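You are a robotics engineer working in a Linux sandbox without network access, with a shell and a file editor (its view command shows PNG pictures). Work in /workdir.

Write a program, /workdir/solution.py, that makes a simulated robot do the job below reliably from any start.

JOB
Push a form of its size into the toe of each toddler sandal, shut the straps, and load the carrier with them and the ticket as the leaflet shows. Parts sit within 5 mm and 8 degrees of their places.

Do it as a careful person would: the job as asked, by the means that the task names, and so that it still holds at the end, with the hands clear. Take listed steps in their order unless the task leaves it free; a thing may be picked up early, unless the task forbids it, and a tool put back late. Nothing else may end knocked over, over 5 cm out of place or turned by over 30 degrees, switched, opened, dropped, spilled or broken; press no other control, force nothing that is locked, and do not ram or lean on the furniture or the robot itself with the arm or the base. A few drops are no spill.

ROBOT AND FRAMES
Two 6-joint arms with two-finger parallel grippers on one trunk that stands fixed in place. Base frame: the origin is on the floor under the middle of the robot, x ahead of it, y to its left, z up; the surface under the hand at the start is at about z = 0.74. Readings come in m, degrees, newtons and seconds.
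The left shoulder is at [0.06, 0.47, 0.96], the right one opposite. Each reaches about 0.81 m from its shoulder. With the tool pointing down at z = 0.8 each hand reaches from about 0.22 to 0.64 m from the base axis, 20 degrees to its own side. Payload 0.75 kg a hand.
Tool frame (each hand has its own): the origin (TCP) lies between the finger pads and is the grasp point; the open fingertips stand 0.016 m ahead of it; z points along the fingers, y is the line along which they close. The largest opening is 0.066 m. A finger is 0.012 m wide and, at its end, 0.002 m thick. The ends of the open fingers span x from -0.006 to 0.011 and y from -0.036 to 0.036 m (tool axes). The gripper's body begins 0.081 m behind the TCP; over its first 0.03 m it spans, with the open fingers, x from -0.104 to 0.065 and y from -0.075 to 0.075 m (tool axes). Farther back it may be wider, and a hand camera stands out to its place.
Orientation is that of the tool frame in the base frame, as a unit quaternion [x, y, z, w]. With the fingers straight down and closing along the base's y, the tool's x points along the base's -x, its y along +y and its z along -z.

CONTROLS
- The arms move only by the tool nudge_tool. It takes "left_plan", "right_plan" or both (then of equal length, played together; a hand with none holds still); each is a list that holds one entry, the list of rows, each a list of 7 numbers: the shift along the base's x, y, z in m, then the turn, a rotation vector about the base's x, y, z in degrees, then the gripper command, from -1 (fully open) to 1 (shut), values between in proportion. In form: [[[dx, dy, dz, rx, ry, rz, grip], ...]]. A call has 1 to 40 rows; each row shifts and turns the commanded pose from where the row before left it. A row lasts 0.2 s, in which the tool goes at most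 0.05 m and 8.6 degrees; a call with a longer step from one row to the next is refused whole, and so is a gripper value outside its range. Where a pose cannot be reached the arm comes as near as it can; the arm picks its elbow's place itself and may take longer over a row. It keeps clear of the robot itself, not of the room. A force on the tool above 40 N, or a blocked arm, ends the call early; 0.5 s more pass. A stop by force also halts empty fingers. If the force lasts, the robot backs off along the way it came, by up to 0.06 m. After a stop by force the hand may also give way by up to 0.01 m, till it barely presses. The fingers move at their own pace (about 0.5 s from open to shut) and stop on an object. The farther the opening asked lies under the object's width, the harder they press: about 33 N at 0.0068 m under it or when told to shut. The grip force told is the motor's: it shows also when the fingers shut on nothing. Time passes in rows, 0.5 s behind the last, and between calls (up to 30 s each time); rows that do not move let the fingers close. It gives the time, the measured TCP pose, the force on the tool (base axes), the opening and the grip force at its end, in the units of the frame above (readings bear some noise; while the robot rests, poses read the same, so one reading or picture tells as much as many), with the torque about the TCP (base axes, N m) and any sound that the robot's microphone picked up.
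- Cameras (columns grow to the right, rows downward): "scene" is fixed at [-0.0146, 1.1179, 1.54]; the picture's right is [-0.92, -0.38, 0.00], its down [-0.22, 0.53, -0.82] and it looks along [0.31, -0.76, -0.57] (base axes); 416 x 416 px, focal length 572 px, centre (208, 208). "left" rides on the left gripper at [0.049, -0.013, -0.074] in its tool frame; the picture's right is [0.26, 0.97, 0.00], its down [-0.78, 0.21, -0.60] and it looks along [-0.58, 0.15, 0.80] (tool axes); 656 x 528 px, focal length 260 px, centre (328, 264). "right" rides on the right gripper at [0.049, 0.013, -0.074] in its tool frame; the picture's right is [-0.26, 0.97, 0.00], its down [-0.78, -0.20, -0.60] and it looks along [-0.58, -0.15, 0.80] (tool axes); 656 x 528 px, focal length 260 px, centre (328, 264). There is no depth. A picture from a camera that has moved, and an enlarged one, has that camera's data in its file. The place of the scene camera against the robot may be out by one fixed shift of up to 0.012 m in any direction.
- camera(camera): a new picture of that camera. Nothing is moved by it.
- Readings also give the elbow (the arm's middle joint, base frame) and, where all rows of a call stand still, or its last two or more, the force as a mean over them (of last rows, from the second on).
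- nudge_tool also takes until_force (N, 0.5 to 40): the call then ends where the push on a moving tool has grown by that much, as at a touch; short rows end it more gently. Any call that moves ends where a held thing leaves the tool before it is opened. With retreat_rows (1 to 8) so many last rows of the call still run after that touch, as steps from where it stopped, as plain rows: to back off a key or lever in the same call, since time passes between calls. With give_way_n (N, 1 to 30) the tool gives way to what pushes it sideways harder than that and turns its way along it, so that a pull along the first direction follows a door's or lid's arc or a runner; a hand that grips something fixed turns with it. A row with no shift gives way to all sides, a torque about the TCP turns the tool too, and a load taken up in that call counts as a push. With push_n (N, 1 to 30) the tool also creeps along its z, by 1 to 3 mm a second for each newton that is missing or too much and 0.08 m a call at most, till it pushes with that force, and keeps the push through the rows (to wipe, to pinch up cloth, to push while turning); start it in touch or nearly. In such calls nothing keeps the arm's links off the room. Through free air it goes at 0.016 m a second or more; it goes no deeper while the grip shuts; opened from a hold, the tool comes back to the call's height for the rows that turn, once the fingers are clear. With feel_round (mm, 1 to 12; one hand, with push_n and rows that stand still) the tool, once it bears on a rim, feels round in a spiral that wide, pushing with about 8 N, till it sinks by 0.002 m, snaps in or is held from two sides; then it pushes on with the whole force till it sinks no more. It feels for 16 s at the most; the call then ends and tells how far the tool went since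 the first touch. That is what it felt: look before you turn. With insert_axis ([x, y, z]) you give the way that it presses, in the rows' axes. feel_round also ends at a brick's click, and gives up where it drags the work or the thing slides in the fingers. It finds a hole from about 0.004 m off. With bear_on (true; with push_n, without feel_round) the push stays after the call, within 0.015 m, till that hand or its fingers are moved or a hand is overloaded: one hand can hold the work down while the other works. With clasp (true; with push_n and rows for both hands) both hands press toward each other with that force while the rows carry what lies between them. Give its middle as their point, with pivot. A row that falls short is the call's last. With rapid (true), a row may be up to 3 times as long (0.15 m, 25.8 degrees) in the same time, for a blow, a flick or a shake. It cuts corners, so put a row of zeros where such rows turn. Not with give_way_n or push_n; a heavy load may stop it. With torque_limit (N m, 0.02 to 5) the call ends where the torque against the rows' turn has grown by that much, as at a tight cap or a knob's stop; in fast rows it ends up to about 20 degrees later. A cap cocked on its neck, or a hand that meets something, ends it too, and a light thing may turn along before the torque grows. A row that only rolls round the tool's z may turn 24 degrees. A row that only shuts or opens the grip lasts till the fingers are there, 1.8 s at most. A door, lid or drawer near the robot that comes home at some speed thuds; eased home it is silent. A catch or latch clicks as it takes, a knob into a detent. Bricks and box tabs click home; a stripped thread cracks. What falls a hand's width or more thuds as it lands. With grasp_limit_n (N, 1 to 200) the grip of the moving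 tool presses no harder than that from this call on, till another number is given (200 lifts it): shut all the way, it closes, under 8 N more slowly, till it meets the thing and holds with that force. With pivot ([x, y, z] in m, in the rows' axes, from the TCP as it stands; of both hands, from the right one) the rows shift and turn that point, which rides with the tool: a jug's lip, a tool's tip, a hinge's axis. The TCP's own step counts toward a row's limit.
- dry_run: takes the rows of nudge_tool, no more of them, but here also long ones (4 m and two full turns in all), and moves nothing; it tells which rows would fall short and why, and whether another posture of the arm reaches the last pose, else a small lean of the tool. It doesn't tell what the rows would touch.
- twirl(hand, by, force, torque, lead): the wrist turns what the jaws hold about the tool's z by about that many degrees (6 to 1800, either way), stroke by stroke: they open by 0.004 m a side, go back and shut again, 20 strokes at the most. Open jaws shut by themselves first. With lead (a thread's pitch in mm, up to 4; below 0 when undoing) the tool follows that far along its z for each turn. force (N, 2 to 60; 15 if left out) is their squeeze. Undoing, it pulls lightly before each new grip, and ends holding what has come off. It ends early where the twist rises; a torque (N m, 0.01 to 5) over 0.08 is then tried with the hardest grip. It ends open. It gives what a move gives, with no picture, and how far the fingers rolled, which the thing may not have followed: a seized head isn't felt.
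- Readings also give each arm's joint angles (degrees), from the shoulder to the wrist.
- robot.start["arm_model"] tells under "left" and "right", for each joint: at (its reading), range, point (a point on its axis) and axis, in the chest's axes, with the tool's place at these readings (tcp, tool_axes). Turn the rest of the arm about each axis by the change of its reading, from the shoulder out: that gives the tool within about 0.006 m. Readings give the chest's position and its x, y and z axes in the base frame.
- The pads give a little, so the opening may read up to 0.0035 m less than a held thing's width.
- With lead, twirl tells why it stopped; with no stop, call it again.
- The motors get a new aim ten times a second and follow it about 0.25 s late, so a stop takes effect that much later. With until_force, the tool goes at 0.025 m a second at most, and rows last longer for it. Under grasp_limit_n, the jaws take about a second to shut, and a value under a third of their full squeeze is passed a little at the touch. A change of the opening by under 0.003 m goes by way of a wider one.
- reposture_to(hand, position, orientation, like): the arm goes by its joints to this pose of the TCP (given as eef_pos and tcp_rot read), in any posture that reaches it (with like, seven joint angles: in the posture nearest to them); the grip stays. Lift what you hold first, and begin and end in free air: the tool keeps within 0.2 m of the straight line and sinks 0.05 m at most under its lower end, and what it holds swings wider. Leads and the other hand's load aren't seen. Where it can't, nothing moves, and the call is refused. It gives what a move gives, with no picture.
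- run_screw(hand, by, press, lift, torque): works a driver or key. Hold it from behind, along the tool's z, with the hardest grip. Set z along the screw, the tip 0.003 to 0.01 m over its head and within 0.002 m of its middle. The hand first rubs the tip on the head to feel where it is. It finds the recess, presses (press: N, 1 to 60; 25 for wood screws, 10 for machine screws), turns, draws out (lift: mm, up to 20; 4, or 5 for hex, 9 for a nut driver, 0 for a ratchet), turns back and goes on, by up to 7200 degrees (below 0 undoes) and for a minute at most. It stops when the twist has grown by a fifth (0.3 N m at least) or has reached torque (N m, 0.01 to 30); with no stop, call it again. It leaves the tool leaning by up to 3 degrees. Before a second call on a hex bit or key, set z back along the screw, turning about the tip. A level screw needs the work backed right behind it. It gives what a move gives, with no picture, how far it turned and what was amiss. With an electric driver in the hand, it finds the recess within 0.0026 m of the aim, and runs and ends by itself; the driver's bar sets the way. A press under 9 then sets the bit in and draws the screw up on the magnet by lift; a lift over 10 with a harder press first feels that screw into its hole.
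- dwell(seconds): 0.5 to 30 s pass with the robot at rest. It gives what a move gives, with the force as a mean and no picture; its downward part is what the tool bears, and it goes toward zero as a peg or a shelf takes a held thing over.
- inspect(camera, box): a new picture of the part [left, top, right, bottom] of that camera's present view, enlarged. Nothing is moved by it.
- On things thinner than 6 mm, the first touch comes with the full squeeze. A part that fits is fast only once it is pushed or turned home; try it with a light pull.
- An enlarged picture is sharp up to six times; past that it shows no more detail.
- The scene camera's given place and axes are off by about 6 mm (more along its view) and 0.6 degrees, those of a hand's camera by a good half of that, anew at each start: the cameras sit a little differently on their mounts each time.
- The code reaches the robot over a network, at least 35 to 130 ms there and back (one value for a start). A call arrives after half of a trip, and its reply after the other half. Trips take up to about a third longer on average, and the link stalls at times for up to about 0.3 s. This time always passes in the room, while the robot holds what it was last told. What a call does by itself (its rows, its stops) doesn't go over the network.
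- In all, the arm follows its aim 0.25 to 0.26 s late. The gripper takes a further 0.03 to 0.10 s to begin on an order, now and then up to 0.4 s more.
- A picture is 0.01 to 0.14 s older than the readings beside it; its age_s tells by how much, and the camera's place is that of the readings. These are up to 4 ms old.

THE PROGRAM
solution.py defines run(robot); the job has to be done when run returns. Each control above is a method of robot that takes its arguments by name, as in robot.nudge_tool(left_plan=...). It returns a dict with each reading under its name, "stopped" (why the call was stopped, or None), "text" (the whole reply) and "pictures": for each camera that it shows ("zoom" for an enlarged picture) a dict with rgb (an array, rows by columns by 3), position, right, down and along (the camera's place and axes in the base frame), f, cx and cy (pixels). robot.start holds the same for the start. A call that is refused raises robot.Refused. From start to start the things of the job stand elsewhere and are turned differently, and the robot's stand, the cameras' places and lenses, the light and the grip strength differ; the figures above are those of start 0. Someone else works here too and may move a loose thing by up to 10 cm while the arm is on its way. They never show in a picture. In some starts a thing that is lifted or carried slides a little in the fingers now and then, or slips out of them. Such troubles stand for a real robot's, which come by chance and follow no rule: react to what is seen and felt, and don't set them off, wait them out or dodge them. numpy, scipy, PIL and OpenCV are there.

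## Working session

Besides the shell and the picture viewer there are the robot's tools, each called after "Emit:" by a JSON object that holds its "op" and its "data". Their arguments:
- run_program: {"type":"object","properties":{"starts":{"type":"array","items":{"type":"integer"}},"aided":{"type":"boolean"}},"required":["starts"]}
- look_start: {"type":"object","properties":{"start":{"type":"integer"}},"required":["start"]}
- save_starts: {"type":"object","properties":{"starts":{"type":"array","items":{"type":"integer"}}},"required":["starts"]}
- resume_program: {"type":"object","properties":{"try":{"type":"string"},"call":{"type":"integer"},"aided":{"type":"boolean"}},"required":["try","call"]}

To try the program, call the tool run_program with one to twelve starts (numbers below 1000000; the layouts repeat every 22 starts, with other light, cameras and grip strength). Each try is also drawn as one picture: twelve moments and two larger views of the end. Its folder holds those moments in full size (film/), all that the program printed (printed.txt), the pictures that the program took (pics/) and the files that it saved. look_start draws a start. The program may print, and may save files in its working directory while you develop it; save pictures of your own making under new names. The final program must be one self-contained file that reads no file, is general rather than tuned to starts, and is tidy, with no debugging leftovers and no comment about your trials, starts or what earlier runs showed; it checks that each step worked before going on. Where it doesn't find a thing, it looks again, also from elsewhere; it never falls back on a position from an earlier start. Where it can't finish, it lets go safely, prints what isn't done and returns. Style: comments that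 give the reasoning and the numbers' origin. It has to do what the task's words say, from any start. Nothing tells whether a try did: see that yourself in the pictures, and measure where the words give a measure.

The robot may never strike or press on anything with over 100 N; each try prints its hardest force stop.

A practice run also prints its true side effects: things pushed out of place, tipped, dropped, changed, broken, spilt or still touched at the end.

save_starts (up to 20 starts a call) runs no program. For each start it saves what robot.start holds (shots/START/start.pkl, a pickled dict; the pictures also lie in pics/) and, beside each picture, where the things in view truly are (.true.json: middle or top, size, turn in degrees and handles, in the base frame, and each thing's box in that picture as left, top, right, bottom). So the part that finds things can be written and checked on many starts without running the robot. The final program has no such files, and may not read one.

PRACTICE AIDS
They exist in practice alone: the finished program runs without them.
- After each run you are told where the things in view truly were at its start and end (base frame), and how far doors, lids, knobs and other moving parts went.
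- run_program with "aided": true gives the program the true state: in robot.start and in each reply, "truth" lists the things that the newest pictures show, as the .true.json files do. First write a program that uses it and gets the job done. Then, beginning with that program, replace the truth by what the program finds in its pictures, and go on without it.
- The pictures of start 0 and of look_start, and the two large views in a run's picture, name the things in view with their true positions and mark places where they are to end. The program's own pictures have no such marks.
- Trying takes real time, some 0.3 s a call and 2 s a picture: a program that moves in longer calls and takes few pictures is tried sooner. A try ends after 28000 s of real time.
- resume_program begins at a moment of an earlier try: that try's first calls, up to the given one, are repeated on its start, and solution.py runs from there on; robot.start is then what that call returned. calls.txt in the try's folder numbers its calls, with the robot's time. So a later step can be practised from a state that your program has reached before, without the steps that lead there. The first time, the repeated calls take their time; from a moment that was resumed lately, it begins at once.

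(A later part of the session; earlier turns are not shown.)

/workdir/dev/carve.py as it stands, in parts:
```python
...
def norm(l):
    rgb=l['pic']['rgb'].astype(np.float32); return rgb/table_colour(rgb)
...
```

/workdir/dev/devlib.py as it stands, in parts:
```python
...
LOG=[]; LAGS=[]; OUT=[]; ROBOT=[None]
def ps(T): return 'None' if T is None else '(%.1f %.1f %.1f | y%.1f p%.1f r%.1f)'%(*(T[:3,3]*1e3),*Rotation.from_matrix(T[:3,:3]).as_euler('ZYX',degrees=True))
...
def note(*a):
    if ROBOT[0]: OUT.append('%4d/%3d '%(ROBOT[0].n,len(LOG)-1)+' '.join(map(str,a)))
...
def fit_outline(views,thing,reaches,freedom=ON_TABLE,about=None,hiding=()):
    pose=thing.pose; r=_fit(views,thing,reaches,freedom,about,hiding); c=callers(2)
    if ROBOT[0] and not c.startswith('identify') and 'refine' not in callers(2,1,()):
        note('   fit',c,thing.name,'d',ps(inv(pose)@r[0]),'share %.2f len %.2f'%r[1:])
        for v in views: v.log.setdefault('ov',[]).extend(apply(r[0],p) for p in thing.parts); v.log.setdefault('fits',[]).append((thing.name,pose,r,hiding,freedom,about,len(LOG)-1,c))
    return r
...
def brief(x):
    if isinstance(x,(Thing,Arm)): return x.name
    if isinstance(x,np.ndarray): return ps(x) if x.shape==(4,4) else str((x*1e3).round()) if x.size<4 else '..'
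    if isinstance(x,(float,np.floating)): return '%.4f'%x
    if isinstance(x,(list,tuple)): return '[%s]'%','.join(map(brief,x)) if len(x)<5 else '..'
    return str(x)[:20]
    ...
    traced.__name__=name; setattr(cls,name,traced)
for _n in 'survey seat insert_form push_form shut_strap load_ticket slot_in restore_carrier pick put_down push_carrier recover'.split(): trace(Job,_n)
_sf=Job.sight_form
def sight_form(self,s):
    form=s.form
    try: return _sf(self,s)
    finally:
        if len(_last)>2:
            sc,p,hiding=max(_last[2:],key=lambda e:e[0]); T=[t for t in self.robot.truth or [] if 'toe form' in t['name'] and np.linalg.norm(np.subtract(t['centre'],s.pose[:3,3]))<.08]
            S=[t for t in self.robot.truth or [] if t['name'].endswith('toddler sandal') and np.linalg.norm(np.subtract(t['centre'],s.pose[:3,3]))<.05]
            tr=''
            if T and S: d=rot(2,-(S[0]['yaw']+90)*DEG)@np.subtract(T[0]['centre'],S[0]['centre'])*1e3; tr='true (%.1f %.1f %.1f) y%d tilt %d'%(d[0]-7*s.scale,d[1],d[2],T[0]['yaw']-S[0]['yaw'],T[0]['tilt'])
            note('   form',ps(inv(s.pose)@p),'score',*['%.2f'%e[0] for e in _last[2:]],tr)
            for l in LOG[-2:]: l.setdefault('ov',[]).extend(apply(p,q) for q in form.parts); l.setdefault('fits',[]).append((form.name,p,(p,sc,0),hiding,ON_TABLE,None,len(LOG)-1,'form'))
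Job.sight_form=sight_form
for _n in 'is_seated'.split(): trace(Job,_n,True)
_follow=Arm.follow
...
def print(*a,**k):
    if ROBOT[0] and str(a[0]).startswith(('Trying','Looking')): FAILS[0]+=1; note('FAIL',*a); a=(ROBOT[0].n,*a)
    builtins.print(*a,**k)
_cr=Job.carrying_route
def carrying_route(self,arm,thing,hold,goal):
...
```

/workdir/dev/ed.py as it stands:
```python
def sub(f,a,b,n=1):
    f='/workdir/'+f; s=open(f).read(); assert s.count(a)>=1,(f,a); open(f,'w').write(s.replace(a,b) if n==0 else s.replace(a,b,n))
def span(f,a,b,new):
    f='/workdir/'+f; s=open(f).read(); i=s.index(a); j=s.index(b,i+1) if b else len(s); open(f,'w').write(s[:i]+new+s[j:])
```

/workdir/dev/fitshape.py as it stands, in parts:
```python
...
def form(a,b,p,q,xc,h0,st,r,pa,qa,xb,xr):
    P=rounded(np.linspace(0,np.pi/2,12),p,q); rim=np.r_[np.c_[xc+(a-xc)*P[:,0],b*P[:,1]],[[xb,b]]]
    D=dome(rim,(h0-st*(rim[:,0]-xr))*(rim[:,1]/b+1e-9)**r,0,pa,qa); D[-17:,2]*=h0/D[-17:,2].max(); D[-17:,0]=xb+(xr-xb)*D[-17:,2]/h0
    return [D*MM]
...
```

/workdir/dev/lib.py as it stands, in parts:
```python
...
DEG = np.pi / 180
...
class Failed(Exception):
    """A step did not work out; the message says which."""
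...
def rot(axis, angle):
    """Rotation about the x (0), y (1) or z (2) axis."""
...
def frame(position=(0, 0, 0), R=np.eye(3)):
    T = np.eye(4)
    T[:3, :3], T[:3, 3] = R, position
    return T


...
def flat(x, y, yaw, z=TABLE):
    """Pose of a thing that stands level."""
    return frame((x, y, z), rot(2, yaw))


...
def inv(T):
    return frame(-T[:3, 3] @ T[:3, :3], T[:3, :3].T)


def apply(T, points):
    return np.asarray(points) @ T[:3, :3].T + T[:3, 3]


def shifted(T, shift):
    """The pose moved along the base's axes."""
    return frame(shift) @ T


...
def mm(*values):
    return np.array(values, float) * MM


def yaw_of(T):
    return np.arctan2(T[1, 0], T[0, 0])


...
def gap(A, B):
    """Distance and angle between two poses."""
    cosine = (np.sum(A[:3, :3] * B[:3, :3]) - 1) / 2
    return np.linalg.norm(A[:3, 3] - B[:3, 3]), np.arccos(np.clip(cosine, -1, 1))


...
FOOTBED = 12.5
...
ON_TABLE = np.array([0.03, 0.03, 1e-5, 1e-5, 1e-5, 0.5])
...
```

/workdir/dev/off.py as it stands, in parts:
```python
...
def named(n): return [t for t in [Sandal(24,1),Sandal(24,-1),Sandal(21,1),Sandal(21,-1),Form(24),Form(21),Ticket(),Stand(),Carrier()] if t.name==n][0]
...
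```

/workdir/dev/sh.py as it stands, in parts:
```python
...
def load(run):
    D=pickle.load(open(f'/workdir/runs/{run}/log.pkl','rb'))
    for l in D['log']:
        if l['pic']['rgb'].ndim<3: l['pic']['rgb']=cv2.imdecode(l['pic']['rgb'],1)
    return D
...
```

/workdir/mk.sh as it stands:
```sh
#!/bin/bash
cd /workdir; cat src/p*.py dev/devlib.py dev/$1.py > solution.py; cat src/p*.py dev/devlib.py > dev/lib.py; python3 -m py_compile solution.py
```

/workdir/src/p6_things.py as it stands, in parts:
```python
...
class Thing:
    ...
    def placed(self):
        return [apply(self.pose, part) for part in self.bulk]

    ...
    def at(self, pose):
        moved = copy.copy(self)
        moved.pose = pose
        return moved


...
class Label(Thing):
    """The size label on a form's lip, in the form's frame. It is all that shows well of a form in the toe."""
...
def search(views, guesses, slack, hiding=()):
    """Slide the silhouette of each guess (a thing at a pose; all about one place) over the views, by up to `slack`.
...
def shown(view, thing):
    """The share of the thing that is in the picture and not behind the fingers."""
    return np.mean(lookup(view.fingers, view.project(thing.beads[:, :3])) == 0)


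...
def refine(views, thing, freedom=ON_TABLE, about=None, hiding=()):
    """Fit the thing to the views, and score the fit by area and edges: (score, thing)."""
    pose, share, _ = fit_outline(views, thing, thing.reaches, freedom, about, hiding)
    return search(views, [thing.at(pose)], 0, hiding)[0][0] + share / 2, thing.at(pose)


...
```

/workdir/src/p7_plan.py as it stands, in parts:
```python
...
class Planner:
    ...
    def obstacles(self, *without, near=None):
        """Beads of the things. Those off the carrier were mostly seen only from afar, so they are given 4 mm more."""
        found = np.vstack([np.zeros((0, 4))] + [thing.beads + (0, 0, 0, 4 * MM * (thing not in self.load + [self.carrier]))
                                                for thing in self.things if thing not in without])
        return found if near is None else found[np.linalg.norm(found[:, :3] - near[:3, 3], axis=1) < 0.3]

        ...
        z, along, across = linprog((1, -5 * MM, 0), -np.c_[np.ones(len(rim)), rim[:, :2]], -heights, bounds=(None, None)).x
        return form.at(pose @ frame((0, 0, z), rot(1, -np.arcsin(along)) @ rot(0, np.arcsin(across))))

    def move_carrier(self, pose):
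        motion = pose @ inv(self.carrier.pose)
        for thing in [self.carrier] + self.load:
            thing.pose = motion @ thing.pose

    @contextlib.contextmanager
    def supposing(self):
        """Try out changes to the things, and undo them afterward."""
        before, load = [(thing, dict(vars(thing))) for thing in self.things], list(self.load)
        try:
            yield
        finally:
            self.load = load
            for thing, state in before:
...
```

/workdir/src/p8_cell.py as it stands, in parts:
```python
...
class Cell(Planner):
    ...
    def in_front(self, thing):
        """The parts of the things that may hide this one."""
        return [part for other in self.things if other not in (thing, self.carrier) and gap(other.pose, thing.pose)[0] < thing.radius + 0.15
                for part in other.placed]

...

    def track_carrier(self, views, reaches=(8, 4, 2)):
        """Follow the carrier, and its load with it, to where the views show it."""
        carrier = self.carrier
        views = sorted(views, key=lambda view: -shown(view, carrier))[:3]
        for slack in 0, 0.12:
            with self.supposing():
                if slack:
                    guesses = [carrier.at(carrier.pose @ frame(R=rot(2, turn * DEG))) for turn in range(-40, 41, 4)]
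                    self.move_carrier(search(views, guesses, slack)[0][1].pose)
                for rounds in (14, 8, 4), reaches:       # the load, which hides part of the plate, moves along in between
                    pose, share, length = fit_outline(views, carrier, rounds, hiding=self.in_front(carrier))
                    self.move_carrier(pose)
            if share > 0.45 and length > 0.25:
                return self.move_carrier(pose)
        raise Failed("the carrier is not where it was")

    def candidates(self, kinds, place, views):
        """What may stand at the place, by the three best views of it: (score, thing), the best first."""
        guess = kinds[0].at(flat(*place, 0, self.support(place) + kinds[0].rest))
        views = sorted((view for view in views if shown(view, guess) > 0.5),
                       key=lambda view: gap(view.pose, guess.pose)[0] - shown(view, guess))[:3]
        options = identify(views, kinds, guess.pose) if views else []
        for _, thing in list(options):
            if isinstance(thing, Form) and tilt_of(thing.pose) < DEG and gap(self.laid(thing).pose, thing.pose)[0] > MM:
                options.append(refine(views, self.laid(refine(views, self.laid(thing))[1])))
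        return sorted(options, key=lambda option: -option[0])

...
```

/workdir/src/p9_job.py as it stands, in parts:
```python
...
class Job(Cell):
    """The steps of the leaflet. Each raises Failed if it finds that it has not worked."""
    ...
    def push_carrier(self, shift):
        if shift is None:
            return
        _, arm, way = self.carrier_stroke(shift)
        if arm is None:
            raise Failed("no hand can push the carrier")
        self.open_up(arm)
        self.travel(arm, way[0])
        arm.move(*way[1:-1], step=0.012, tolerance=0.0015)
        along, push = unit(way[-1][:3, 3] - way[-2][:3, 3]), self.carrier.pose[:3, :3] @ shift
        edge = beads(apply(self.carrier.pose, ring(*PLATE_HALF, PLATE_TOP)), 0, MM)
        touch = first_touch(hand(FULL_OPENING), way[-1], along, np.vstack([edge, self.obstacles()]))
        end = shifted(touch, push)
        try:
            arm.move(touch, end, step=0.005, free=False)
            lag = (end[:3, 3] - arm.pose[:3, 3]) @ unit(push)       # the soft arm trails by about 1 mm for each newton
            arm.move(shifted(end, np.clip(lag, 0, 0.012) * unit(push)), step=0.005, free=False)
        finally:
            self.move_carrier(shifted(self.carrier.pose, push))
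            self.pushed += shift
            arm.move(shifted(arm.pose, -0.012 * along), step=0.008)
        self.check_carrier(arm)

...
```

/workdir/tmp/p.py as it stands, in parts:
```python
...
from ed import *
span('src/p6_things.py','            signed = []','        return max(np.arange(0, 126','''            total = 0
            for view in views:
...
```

View /workdir/tmp/m.png

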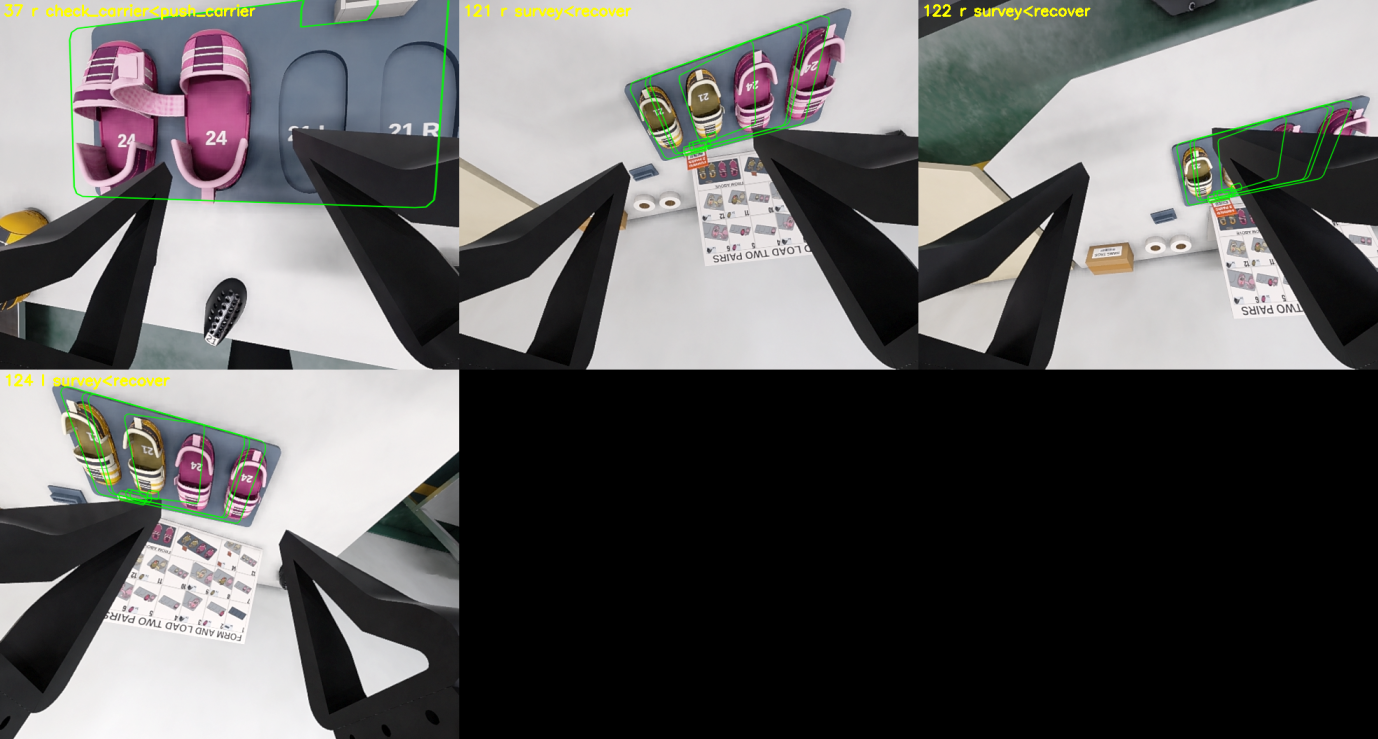

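```bash
cd /workdir; export OMP_NUM_THREADS=1; python3 - <<'E'
import sys; sys.path.insert(0,'dev')
from ed import *
T='src/p6_things.py'; P='src/p7_plan.py'; C='src/p8_cell.py'; J='src/p9_job.py'
span(P,"    def move_carrier(self, pose):","    @contextlib.contextmanager",'''    def move_carrier(self, pose):
        pose = flat(*pose[:2, 3], yaw_of(pose))     # made anew, lest rounding errors compound
        for thing in self.load:
            thing.pose = pose @ inv(self.carrier.pose) @ thing.pose
        self.carrier.pose = pose

''')
sub(J,"np.vstack([edge, self.obstacles()]))","np.vstack([edge] + [thing.beads for thing in self.load]))")
span(C,"    def track_carrier(","    def candidates(",'''    def track_carrier(self, views, reaches=(8, 4, 2)):
        """Follow the carrier, and its load with it, to where the views show it."""
        carrier, fits = self.carrier, []
        views = sorted(views, key=lambda view: -shown(view, carrier))[:3]
        for slack in 0, 0.03, 0.12:
            with self.supposing():
                if slack:
                    guesses = [carrier.at(carrier.pose @ frame(R=rot(2, turn * slack))) for turn in np.linspace(-6, 6, 21)]
                    self.move_carrier(search(views, guesses, slack)[0][1].pose)
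                for rounds in (14, 8, 4), reaches:       # the load, which hides part of the plate, moves along in between
                    pose, share, length = fit_outline(views, carrier, rounds, hiding=self.in_front(carrier))
                    self.move_carrier(pose)
            fits.append((share * (length > 0.25), pose))
            if fits[-1][0] > 0.75:      # its long sides alone, which fit anywhere along it, give up to 0.6
                break
        share, pose = max(fits, key=lambda fit: fit[0])
        if share < 0.45:
            raise Failed("the carrier is not where it was")
        self.move_carrier(pose)

''')
sub(J,'''            self.move_carrier(shifted(self.carrier.pose, push))
            self.pushed += shift
''','''            self.move_carrier(shifted(self.carrier.pose, push))
            self.pushed += shift
''')
# devlib
D='dev/devlib.py'
span(D,"_sf=Job.sight_form","for _n in 'is_seated'",'''_sf=Job.sight_form
def sight_form(self,s,form):
    try: return _sf(self,s,form)
    finally:
        if len(_last)>2:
            sc,p,hiding=max(_last[2:],key=lambda e:e[0]); T=[t for t in self.robot.truth or [] if 'toe form' in t['name'] and np.linalg.norm(np.subtract(t['centre'],s.pose[:3,3]))<.08]
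            S=[t for t in self.robot.truth or [] if t['name'].endswith('toddler sandal') and np.linalg.norm(np.subtract(t['centre'],s.pose[:3,3]))<.05]
            tr=''
            if T and S: d=rot(2,-(S[0]['yaw']+90)*DEG)@np.subtract(T[0]['centre'],S[0]['centre'])*1e3; tr='true (%.1f %.1f %.1f) y%d tilt %d'%(d[0]-7*s.scale,d[1],d[2],(T[0]['yaw']-S[0]['yaw']+180)%360-180,T[0]['tilt'])
            note('   form',ps(inv(s.pose)@p),'score',*['%.2f'%e[0] for e in _last[2:]],tr)
            for l in LOG[-2:]: l.setdefault('ov',[]).extend(apply(p,q) for q in form.parts); l.setdefault('fits',[]).append((form.name,p,(p,sc,0),hiding,ON_TABLE,None,len(LOG)-1,'form'))
Job.sight_form=sight_form
''')
sub(D,"push_form shut_strap","push_form shove straighten shut_strap")
sub(D,"_cr=Job.carrying_route",'''_find=Job.find
def find(self,wanted,views):
    r=_find(self,wanted,views)
    if r or any(t.pose is None for t in wanted): note('   find',[(t.name,t.pose is not None) for t in wanted],'doubt',brief(r))
    return r
Job.find=find
_cr=Job.carrying_route''')
E
./mk.sh e12; cd dev; cat pl1.py; cat > fe.py <<'E'
from off import *
S=pickle.load(open('/workdir/tmp/forms.pkl','rb'))
E=[]
for run,a,name,pose,views,tr in S:
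    sandal=named(name).at(pose)
    label, strap = Label(sandal.size), sandal.placed[len(sandal.parts):]
    guesses = [[label.at(sandal.pose @ frame(mm(x, 0, FOOTBED) * sandal.scale, rot(2, turn * DEG)) @ frame(-label.middle * (1, 1, 0)))
                    for turn in range(-24, 25, 6)] for x in (-45, -22, 1)]
    R=sorted((refine(views, search(views, near, 0.014, strap)[0][1], hiding=strap) for near in guesses),key=lambda entry: -entry[0])
    d=inv(pose)@R[0][1].pose; other=max([r[0] for r in R if gap(r[1].pose,R[0][1].pose)[0]>.012],default=0)
    E.append((R[0][0],other,d[0,3]*1e3-tr[0],d[1,3]*1e3-tr[1],yaw_of(d)/DEG-tr[2],tr[0]>25))
E=np.array(E); print(np.sort(E[:,0])[:8],np.sort(E[:,1])[-8:])
for h in 0,1: e=E[E[:,5]==h,2:5]; print(np.median(e,0),e.std(0),np.abs(e).max(0))
E
python3 fe.py
```

```text
import sys; sys.path.insert(0,'/workdir/dev'); sys.path.insert(0,'/workdir')
from lib import *
import json,glob,time
class Rb: pass
def mkarm(name,st=8):
    r=Rb(); r.start=pickle.load(open(f'/workdir/shots/{st%22}/start.pkl','rb')); return Arm(r,name)
def layout(st):
    th={}
    for f in glob.glob(f'/workdir/shots/{st}/pics/*.true.json'):
        for t in json.load(open(f))['things']: th[(t['name'],tuple(t['centre']))]=t
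    out={}
    for (n,_),t in sorted(th.items()):
        if 'yaw' not in t: continue
        T=flat(t['centre'][0],t['centre'][1],(t['yaw']+90)*DEG)
        if 'toddler sandal' in n and 'strap' not in n: T=T@frame(pos(7*(1 if 'pink' in n else .895),0,0))
        out.setdefault(n,[]).append(T)
    return out
def world(st):
    Y=layout(st); P=Planner([mkarm('left',st),mkarm('right',st)]); P.carrier.pose=Y['sandal carrier'][0]
    for s in P.sandals: s.pose=Y[f"{'pink' if s.size==24 else 'yellow'} {'left' if s.foot>0 else 'right'} toddler sandal"][0]
    for f,T in zip(P.forms,Y['large toe form']+Y['small toe form']): f.pose=T
    P.stand.pose=Y['lot ticket'][0]; P.ticket.pose=raised(P.stand.pose,.0075)
    P.leaflet_foot=P.carrier.beads[:,0].max()+.015
    P.floor=np.vstack([t.beads[:,:2] for t in [P.carrier]+P.sandals+P.forms if t.pose is not None])
    return P
def carry(P,th,goals):
    out=''
    for _ in range(3):
        c,arm,hold,stop=P.transfer(th,goals); out+=' %s%.1f'%(arm.name[0],c)+('L%d%s'%(round(np.arctan2(hold[0,2],-hold[2,2])/DEG),'t'*int(hold[0,0]>0)) if isinstance(th,Form) else '')
        if stop is None: return out
        out+='>(%.2f %.2f%s)'%(stop[0,3],stop[1,3],'p' if tilt_of(stop)>.1 else 'c'*int(stop[2,3]>.745)); th.pose=stop
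    return out+'!!'
def shift(P,f,easy):
    d=P.best_shift(f,easy)
    if d is None: return np.zeros(3)
    P.move_carrier(P.carrier.pose@frame(d)); return d
if __name__=='__main__':
  for st in map(int,sys.argv[1:]):
    P=world(st); tot=0; t=time.time()
    for s in P.sandals:
        c0=P.seating_cost(s); d=shift(P,lambda:P.seating_cost(s)+min(P.stuffing_cost(s),15),6) if c0>3 else np.zeros(3); tot+=d; line='%2d %s %4.1f'%(st,s.name[7:],c0)
        if d.any(): line+=' SHIFT%s->%.1f'%((d[:2]*1e3).round(),P.seating_cost(s))
        line+=carry(P,s,P.accesses(s,P.carrier.place_of(s))); s.pose=P.carrier.place_of(s); P.load.append(s)
        c0=P.stuffing_cost(s); d=shift(P,lambda:P.stuffing_cost(s),6.5); tot+=d
        if d.any(): line+=' | %.1f SHIFT%s'%(c0,(d[:2]*1e3).round())
        F=[f for f in P.forms if f.size==s.size and f not in P.load and f.pose is not None] or [Form(s.size,flat(.33,0,0))]; G=P.insertions(F[0],s)
        f=min(F,key=lambda f:P.transfer(f,G)[0]); line+=' | ins%.1f'%G.min()+carry(P,f,G)
        f.pose=s.pose@frame(mm(-9,0,FOOTBED*s.scale)); P.load.append(f); line+=' push%.1f'%P.form_stroke(s,f)[0]
        f.pose=s.form_home; line+=' strap%.1f'%P.strap_stroke(s)[0]; s.strap=0
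        print(line,flush=True)
    c0=P.ticket_plan()[0]; d=shift(P,lambda:P.ticket_plan()[0],4); tot+=d
    print('%2d ticket %.1f shift %s -> %.1f; total %s back %.1f  %.0fs'%(st,c0,(d[:2]*1e3).round(),P.ticket_plan()[0],(tot[:2]*1e3).round(),P.carrier_stroke(-tot)[0] if abs(tot[1])>.001 else 0,time.time()-t),flush=True)
[0.4393 0.6298 0.6491 0.6716 0.6753 0.6943 0.7005 0.7022] [0.2303 0.2332 0.2341 0.2347 0.2372 0.2462 0.2635 0.2651]
[0.178  0.0251 0.0474] [0.5137 0.5997 0.7323] [1.1694 1.6029 2.0641]
[ 0.4919 -0.1995 -0.2268] [0.5494 1.0836 1.5058] [1.8625 4.0368 4.7697]
```

```bash
cd /workdir && wc -l src/*.py && cat src/p9_job.py
```

```text
   141 src/p1_geometry.py
   245 src/p2_arm.py
   188 src/p3_view.py
   100 src/p4_shapes.py
   152 src/p5_fit.py
   410 src/p6_things.py
   423 src/p7_plan.py
   232 src/p8_cell.py
   424 src/p9_job.py
  2315 total


# ---------------------------------------------------------------- the job

SEEN, CONFIRMED = 0.75, 0.45    # scores of refine() for a thing about, and just, where it is expected
LABEL_SEEN = 0.5
IN_POCKET = np.r_[0.01, 0.01, 2 * MM, 0.04, 0.02, 0.1]          # how a sandal may lie, perhaps on the pocket's rim
IN_SLOT = np.r_[1 * MM, 1 * MM, 1 * MM, 0.02, 0.06, 0.03]
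MOST_TRIES = 6


def from_behind(pose, turn, slope):
    """The direction of a look from behind a thing, turned and sloping down by these angles (degrees)."""
    return pose[:3, :3] @ rot(2, turn * DEG) @ rot(1, slope * DEG)[:, 0]


class Job(Cell):
    """The steps of the leaflet. Each raises Failed if it finds that it has not worked."""

    def __init__(self, robot):
        super().__init__(robot)
        self.tries = collections.Counter()
        self.source = None      # where the held thing was taken from
        self.pushed = np.zeros(3)       # how far the carrier has been pushed, in its own frame

    # -- taking and putting down

    def sight(self, thing, views, freedom=ON_TABLE):
        """Refine a thing's pose from close views; it may have been moved by a centimetre or two. Returns by how much."""
        turned = [thing.at(frame(thing.pose[:3, 3], rot(2, turn * DEG) @ thing.pose[:3, :3])) for turn in range(-15, 16, 5)]
        score, seen = max((refine(views, guess, freedom, hiding=self.in_front(thing))
                           for guess in (thing, search(views, turned, 0.02)[0][1])), key=lambda entry: entry[0])
        moved = np.dot(gap(seen.pose, thing.pose), (1, thing.radius))
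        if score < (CONFIRMED if moved < 0.005 else SEEN):
            raise Failed(f"the {thing.name} is not where it was")
        thing.pose = seen.pose
        return moved

    def check_grip(self, arm):
        low, high = self.held.held_opening
        if not low < arm.opening < high:
            raise Failed(f"the {self.held.name} is not between the fingers")

    def pick(self, arm, thing, hold):
        self.open_up(arm)
        for last in False, False, True:         # what has been moved may still be moving
            self.travel(arm, approach(thing.pose @ hold)[-1])
            if self.sight(thing, [self.look(arm)]) < 0.006:
                break
            if last or self.accesses(thing, thing.pose, np.all(thing.holds == hold, axis=(1, 2)))[self.arms.index(arm)].min() > 8:
                raise Failed(f"the {thing.name} has been moved")
        way = approach(thing.pose @ hold)
        arm.set_opening(thing.approach_opening, grasp_limit_n=thing.squeeze(hold))
        try:
            arm.move(way[2], way[1], step=0.012, tolerance=0.0018)
            arm.move(way[0], step=0.005, tolerance=0.0013)
            arm.set_opening(0)
            self.held, self.hold, self.source = thing, inv(thing.pose) @ arm.pose, thing.pose
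            self.check_grip(arm)
            arm.move(way[1], raised(way[0], CARRYING_HEIGHT + 0.002), step=0.007)
            self.check_grip(arm)
        except Failed:
            self.let_go(arm, thing.approach_opening, way[1:])
            raise

    def let_go(self, arm, opening, way):
        self.held = None
        arm.set_opening(opening, grasp_limit_n=200)
        arm.move(*way, step=0.008)

    def put_down(self, arm, pose, look=True):
        thing = self.held
        self.travel(arm, raised(pose @ self.hold, CARRYING_HEIGHT + 0.005))
        if look:
            self.sight_held(arm)
        way = approach(pose @ self.hold)
        arm.move(way[1], step=0.008, tolerance=0.001)
        arm.move(raised(way[0], -0.0015), step=0.004, free=False)
        thing.pose = pose
        self.let_go(arm, thing.approach_opening, way[1:])

    def fetch(self, thing, goals):
        """Take up the thing by a hold that suits its use, by way of a stop if need be. Returns the arm."""
        for _ in range(4):
            cost, arm, hold, stop = self.transfer(thing, goals)
            if cost == np.inf:
                break
            self.pick(arm, thing, hold)
            if stop is None:
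                return arm
            self.put_down(arm, stop, look=isinstance(thing, Sandal))
        raise Failed(f"no hand can bring the {thing.name} to its place")

    def sight_held(self, arm, hiding=()):
        """See how the held thing lies between the fingers. Returns the view."""
        self.check_grip(arm)
        view = self.look(arm)
        self.held.pose = view.tool @ inv(self.hold)
        pose, share, _ = fit_outline([view], self.held, self.held.reaches, self.held.play, view.tool, hiding)
        if share < 0.12:
            raise Failed(f"the {self.held.name} has turned in the fingers")
        self.held.pose, self.hold = pose, inv(pose) @ view.tool
        return view

    # -- the carrier

    def push_carrier(self, shift):
        if shift is None:
            return
        _, arm, way = self.carrier_stroke(shift)
        if arm is None:
            raise Failed("no hand can push the carrier")
        self.open_up(arm)
        self.travel(arm, way[0])
        arm.move(*way[1:-1], step=0.012, tolerance=0.0015)
        along, push = unit(way[-1][:3, 3] - way[-2][:3, 3]), self.carrier.pose[:3, :3] @ shift
        edge = beads(apply(self.carrier.pose, ring(*PLATE_HALF, PLATE_TOP)), 0, MM)
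        touch = first_touch(hand(FULL_OPENING), way[-1], along, np.vstack([edge] + [thing.beads for thing in self.load]))
        end = shifted(touch, push)
        try:
            arm.move(touch, end, step=0.005, free=False)
            lag = (end[:3, 3] - arm.pose[:3, 3]) @ unit(push)       # the soft arm trails by about 1 mm for each newton
            arm.move(shifted(end, np.clip(lag, 0, 0.012) * unit(push)), step=0.005, free=False)
        finally:
            self.move_carrier(shifted(self.carrier.pose, push))
            self.pushed += shift
            arm.move(shifted(arm.pose, -0.012 * along), step=0.008)
        self.check_carrier(arm)

    def restore_carrier(self):
        """Push the carrier back to about where it stood, as far as a hand can."""
        options = [-self.pushed * share * (slant, 1, 0) for share in (1, 0.8, 0.6) for slant in (1, 0)]
        self.push_carrier(next((shift for shift in options if self.carrier_stroke(shift)[0] < 4), None))
        self.pushed[:] = 0

    # -- sandals

    def examine(self, sandal):
        """Look at a sandal on the carrier from two sides; it is part of the load while it sits in its pocket."""
        views = self.look_round(self.nearest_arm(sandal.pose[:3, 3]), apply(sandal.pose, sandal.middle),
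                                [from_behind(sandal.pose, turn, 58) for turn in (-50, 50)])
        self.track_carrier(views)
        if sandal in self.load:
            self.load.remove(sandal)
        self.sight(sandal, views, IN_POCKET)
        angle = sandal.strap_angle(views)
        sandal.latched &= angle < 20 * DEG
        sandal.strap = 0 if sandal.latched else sandal.strap_rest if abs(angle - sandal.strap_rest) < 10 * DEG else angle
        if self.is_seated(sandal):
            sandal.pose = flat(*sandal.pose[:2, 3], yaw_of(sandal.pose), self.carrier.place_of(sandal)[2, 3])
            self.load.append(sandal)

    def is_seated(self, sandal):
        """A pocket has 3 mm of play and is 5 mm deep, so a sandal that is level and low and near enough is in it."""
        off = inv(self.carrier.place_of(sandal)) @ sandal.pose
        ends = box((-70, 70), (-25, 25), [0]) * sandal.scale * MM
        errors = apply(off, ends) - ends
        return np.abs(errors[:, :2]).max() < 4.5 * MM and errors[:, 2].max() < 4.3 * MM

    def seat(self, sandal):
        if sandal.pose is None:
            raise Failed(f"the {sandal.name} is not to be seen")
        if self.seating_cost(sandal) > 3:
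            self.push_carrier(self.best_shift(lambda: self.seating_cost(sandal) + min(self.stuffing_cost(sandal), 25), 6))
        arm = self.fetch(sandal, self.accesses(sandal, self.carrier.place_of(sandal)))
        self.put_down(arm, self.carrier.place_of(sandal))
        self.examine(sandal)

    # -- forms

    def insert_form(self, sandal):
        lost = [form for form in self.forms if form.size == sandal.size and form.pose is None]
        if lost and self.sight_form(sandal, lost[0]):       # it has dropped just where it was to go
            return self.forms.remove(lost[0])
        self.push_carrier(self.best_shift(lambda: self.stuffing_cost(sandal), 6.5))
        forms = self.forms_for(sandal)
        if not forms:
            raise Failed(f"no form {sandal.size} is to be seen")
        goals = self.insertions(forms[0], sandal)
        form = min(forms, key=lambda form: self.transfer(form, goals)[0])
        arm = self.fetch(form, goals)
        for again in True, False:
            _, way = self.insertion(arm, form, sandal, self.hold, 30)
            if way is None:
                raise Failed(f"the {form.name} lies badly in the fingers")
            if again:
                self.travel(arm, raised(way[-1], 0.02))
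                view = self.sight_held(arm)
                seen = refine([view], sandal, np.r_[1.5 * MM, 1.5 * MM, 1e-5, 1e-5, 1e-5, 0.01], hiding=self.in_front(sandal))
                if seen[0] > SEEN:      # the form may hide most of it
                    sandal.pose = seen[1].pose
        arm.move(way[-1], step=0.008, tolerance=0.0008)
        try:
            arm.move(*way[-2:5:-1], step=0.004, tolerance=0.0012)
            arm.move(*way[5::-1], step=0.004, free=False)
            self.check_grip(arm)
        except Failed:
            arm.move(*way[len(way) // 2:], step=0.006)
            raise
        self.let_go(arm, arm.opening + 0.007, way[1::2] + way[-1:])
        released = inv(sandal.pose) @ way[0] @ inv(self.hold)
        sandal.form = form.at(frame((released[0, 3], 0, FOOTBED * sandal.scale * MM)))
        self.forms.remove(form)

    def sight_form(self, sandal, form):
        """Look for the form's label in the sandal; note where the form lies and whether it is home. Returns if it is there."""
        views = self.look_round(self.nearest_arm(sandal.pose[:3, 3]), apply(sandal.pose, sandal.middle),
                                [from_behind(sandal.pose, turn, 72) for turn in (-50, 50)], 0.1)
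        self.sight(sandal, views, np.r_[0.01, 0.01, 1e-5, 1e-5, 1e-5, 0.05])
        label, strap = Label(sandal.size), sandal.placed[len(sandal.parts):]
        guesses = [[label.at(sandal.pose @ frame(mm(x, 0, FOOTBED) * sandal.scale, rot(2, turn * DEG)) @ frame(-label.middle * (1, 1, 0)))
                    for turn in range(-24, 25, 6)] for x in (-45, -22, 1)]
        score, label = max((refine(views, search(views, near, 0.014, strap)[0][1], hiding=strap) for near in guesses),
                           key=lambda entry: entry[0])
        if score > LABEL_SEEN:
            sandal.form = form.at(inv(sandal.pose) @ label.pose)
            off = inv(sandal.form_home) @ label.pose
            sandal.stuffed = off[0, 3] > -1.5 * MM and abs(off[1, 3]) < 4.2 * MM and abs(yaw_of(off)) < 6 * DEG
        return score > LABEL_SEEN

    def push_form(self, sandal):
        for beyond in 0.004, 0.005, 0.006, None:     # the sandal first gives way in its pocket
            if not self.sight_form(sandal, sandal.form):
                self.forms.append(sandal.form)
                sandal.form = None
                raise Failed(f"no form lies upright in the {sandal.name}")
            if sandal.stuffed or not beyond:
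                return
            form = sandal.form.at(sandal.pose @ sandal.form.pose)
            off = inv(sandal.form_home) @ form.pose
            if off[0, 3] > -4 * MM and abs(yaw_of(off)) > 6 * DEG or off[0, 3] > -1.5 * MM:
                self.straighten(sandal, form)
            else:
                self.shove(sandal, form, beyond)

    def shove(self, sandal, form, beyond):
        opening, ahead = CRADLE_OPENING * sandal.scale, sandal.pose[:3, 0]
        _, arm, way = self.form_stroke(sandal, form)
        if arm is None:
            raise Failed(f"no hand can push the {form.name}")
        end = shifted(first_touch(hand(opening), way[-1], ahead, form.at(sandal.form_home).beads), beyond * ahead)
        self.open_up(arm)
        arm.set_opening(ENTRY_OPENING)
        self.travel(arm, way[0])
        arm.move(way[1], step=0.006, tolerance=0.0013)
        arm.move(*way[2:7], step=0.003, free=False)
        arm.set_opening(opening)        # opened against the form, the fingers would flick it
        arm.move(*way[7:-1], end, step=0.004, free=False)
        arm.move(shifted(end, -0.012 * ahead), raised(shifted(end, -0.016 * ahead), 0.035), step=0.008)

    def straighten(self, sandal, form):
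        """Swing the form's rear about its nose, to where its offset and its turn use like shares of what is allowed."""
        nose = mm(FORM_HALF_LENGTH, 0, 0) * sandal.scale
        place = apply(sandal.form.pose, nose)
        turn = place[1] / (nose[0] + 5 * MM / (8 * DEG))
        side = np.sign(turn - yaw_of(sandal.form.pose))
        _, arm, way = self.side_stroke(sandal, form, side)
        if arm is None:
            raise Failed(f"no hand can straighten the {form.name}")
        across = -side * sandal.pose[:3, 1]
        end = first_touch(hand(0), way[-1], across, form.at(sandal.pose @ frame(place, rot(2, turn)) @ frame(-nose)).beads)
        self.open_up(arm)
        arm.set_opening(0)
        self.travel(arm, way[0])
        arm.move(way[1], step=0.006, tolerance=0.001)
        arm.move(way[2], end, step=0.003, free=False)
        arm.move(way[2], way[0], step=0.006)

    # -- straps

    def shut_strap(self, sandal):
        _, arm, way = self.strap_stroke(sandal)
        if arm is None:
            raise Failed(f"no hand can reach the strap of the {sandal.name}")
        self.open_up(arm)
        arm.set_opening(0)
        self.travel(arm, way[0])
        arm.move(way[1], step=0.008, tolerance=0.0015)
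        shut = sandal.at(sandal.pose)
        shut.strap = 0
        touch = first_touch(hand(0), way[-1], (0, 0, -1), shut.beads[len(sandal.body_beads):])
        clicks = arm.clicks
        try:
            arm.move(*way[2:], touch, step=0.006, free=False)
            for press in 0.002, 0.004, 0.006, 0.008:
                if arm.clicks == clicks:
                    arm.move(raised(touch, -press), step=0.002, free=False)
        finally:
            arm.move(raised(touch, 0.03), step=0.008)
        sandal.strap, sandal.latched = 0, arm.clicks > clicks
        self.examine(sandal)

    # -- the ticket

    def sight_ticket(self, slot):
        """Look from two sides at the ticket as it stands in a slot."""
        self.ticket.pose = slot
        return self.look_round(self.nearest_arm(slot[:3, 3]), apply(slot, self.ticket.middle), SIDE_BY_SIDE, 0.08)

    def corner_first(self, arm, slot):
        """The way into a slot, which is only 2 mm longer than the ticket is wide.

        The ticket goes in tilted, one corner first; that corner is brought against the slot's end, and the
        card is stood up on it. The numbers are the corner's sideways offset and height (mm), and the tilt.
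        """
        stations = [(-3, 22, 10), (-3, 11, 10), (1.2, 11, 10), (1.5, 11, 0), (0.7, 6, 0), (0, 1, 0)]
        ways = [slot @ np.array([frame(mm(0, side * (27 + out), z), rot(0, -side * tilt * DEG)) @ frame(mm(0, -side * 27, 0))
                                 for out, z, tilt in stations]) @ self.hold for side in (1, -1)]
        return max(ways, key=lambda way: arm.margin(way).min())

    def slot_in(self, arm, block):
        """Put the held ticket into the slot of the holder or the stand, and let go."""
        for _ in range(4):
            way = self.corner_first(arm, block.pose)
            if gap(arm.goal, way[0])[0] > 0.02:
                self.travel(arm, raised(way[0], 0.008))
            arm.move(raised(way[0], 0.002), step=0.005, tolerance=0.0015)
            view = self.sight_held(arm)
            pose, share, length = fit_outline([view], block, (8, 4, 2), np.r_[2 * MM, 4 * MM, 1e-5, 1e-5, 1e-5, 0.01],
                                              hiding=self.ticket.placed)
            if share * length > 0.015:
                block.pose = pose
            way = self.corner_first(arm, block.pose)
            arm.move(way[0], step=0.004, tolerance=0.001)
            arm.move(*way[1:-1], step=0.002, free=False)
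            self.sight_held(arm, block.placed)
            x, _, z = (inv(block.pose) @ self.ticket.pose)[:3, 3]
            if abs(x) < 0.005 and z < SLOT_DEPTH - 0.005:
                arm.move(raised(way[-1], 0.006 - z), step=0.002, free=False)
                self.ticket.pose = block.pose
                return self.let_go(arm, FULL_OPENING, approach(way[-1])[2:])
            arm.move(raised(way[-1], SLOT_DEPTH + 0.008), step=0.004)
        raise Failed("the ticket does not go into the slot")

    def load_ticket(self):
        ticket = self.ticket
        if ticket.pose is None:
            raise Failed("the ticket is not to be seen")
        if gap(ticket.pose, self.carrier.pose @ Carrier.slot)[0] < 0.03:
            return self.examine_ticket(self.carrier.pose @ Carrier.slot)
        views = self.sight_ticket(ticket.pose)
        self.sight(self.stand, views)
        ticket.pose = raised(self.stand.pose, Ticket.rest)
        self.sight(ticket, views, IN_SLOT)
        self.push_carrier(self.best_shift(lambda: self.ticket_plan()[0], 4))
        cost, arm, hold, slot = self.ticket_plan()
        if cost == np.inf:
            raise Failed("no hand can bring the ticket to its holder")
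        self.pick(arm, ticket, hold)
        self.sight_held(arm)
        holder = Holder().at(self.carrier.pose @ slot)
        self.slot_in(arm, holder)
        self.examine_ticket(holder.pose)

    def examine_ticket(self, slot):
        """The ticket is part of the load while it stands in the holder; on top of it, it would be 16 mm higher."""
        ticket = self.ticket
        if ticket in self.load:
            self.load.remove(ticket)
        self.sight(ticket, self.sight_ticket(slot), IN_SLOT * 3)
        off = inv(slot) @ ticket.pose
        if np.abs(apply(off, ticket.middle) - ticket.middle).max() > 6 * MM or tilt_of(off) > 10 * DEG:
            raise Failed("the ticket does not stand in its holder")
        ticket.pose = slot
        self.load.append(ticket)

    # -- the whole

    def free_hand(self, arm):
        """Put back what the hand still holds, and open it."""
        with contextlib.suppress(Failed):       # fingers that have lost their load may take a moment to shut
            arm.send([arm.command] * 4)
        if self.held:
            with contextlib.suppress(Failed):
                self.check_grip(arm)
                if self.held is self.ticket:
                    self.slot_in(arm, Holder().at(self.source))
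                else:
                    self.put_down(arm, self.source, look=False)
        if self.held:
            self.held = None
            arm.set_opening(max(arm.opening + 0.007, 0.01), grasp_limit_n=200)
        self.open_up(arm)

    def recover(self):
        """After a step has failed: free the hand, and look where everything is now."""
        for form in self.forms:
            form.allow_for_falls()
        for _ in range(3):
            try:
                if self.active:
                    self.free_hand(self.active)
                return self.survey()
            except Failed as failure:
                print(f"Looking round: {failure}.")

    def due(self):
        """The next step for each sandal and for the ticket, in the leaflet's order: (what for, step, *things)."""
        for sandal in self.sandals:
            if sandal not in self.load:
                yield f"seat the {sandal.name}", self.seat, sandal
            elif not sandal.form:
                yield f"put a form into the {sandal.name}", self.insert_form, sandal
            elif not sandal.stuffed:
                yield f"push the form home in the {sandal.name}", self.push_form, sandal
            elif not sandal.latched:
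                yield f"shut the strap of the {sandal.name}", self.shut_strap, sandal
        if self.ticket not in self.load:
            yield "put the ticket into its holder", self.load_ticket
        if abs(self.pushed[1]) > 0.02:
            yield "push the carrier back", self.restore_carrier

    def attempt(self, aim, step, *things):
        self.tries[aim] += 1
        try:
            step(*things)
        except Failed as failure:
            print(f"Trying to {aim}: {failure}.")
            self.recover()

    def work(self):
        """The steps build on each other, so the work ends at the first that cannot be done."""
        while (entry := next(self.due(), None)) and self.tries[entry[0]] < MOST_TRIES:
            self.attempt(*entry)
```

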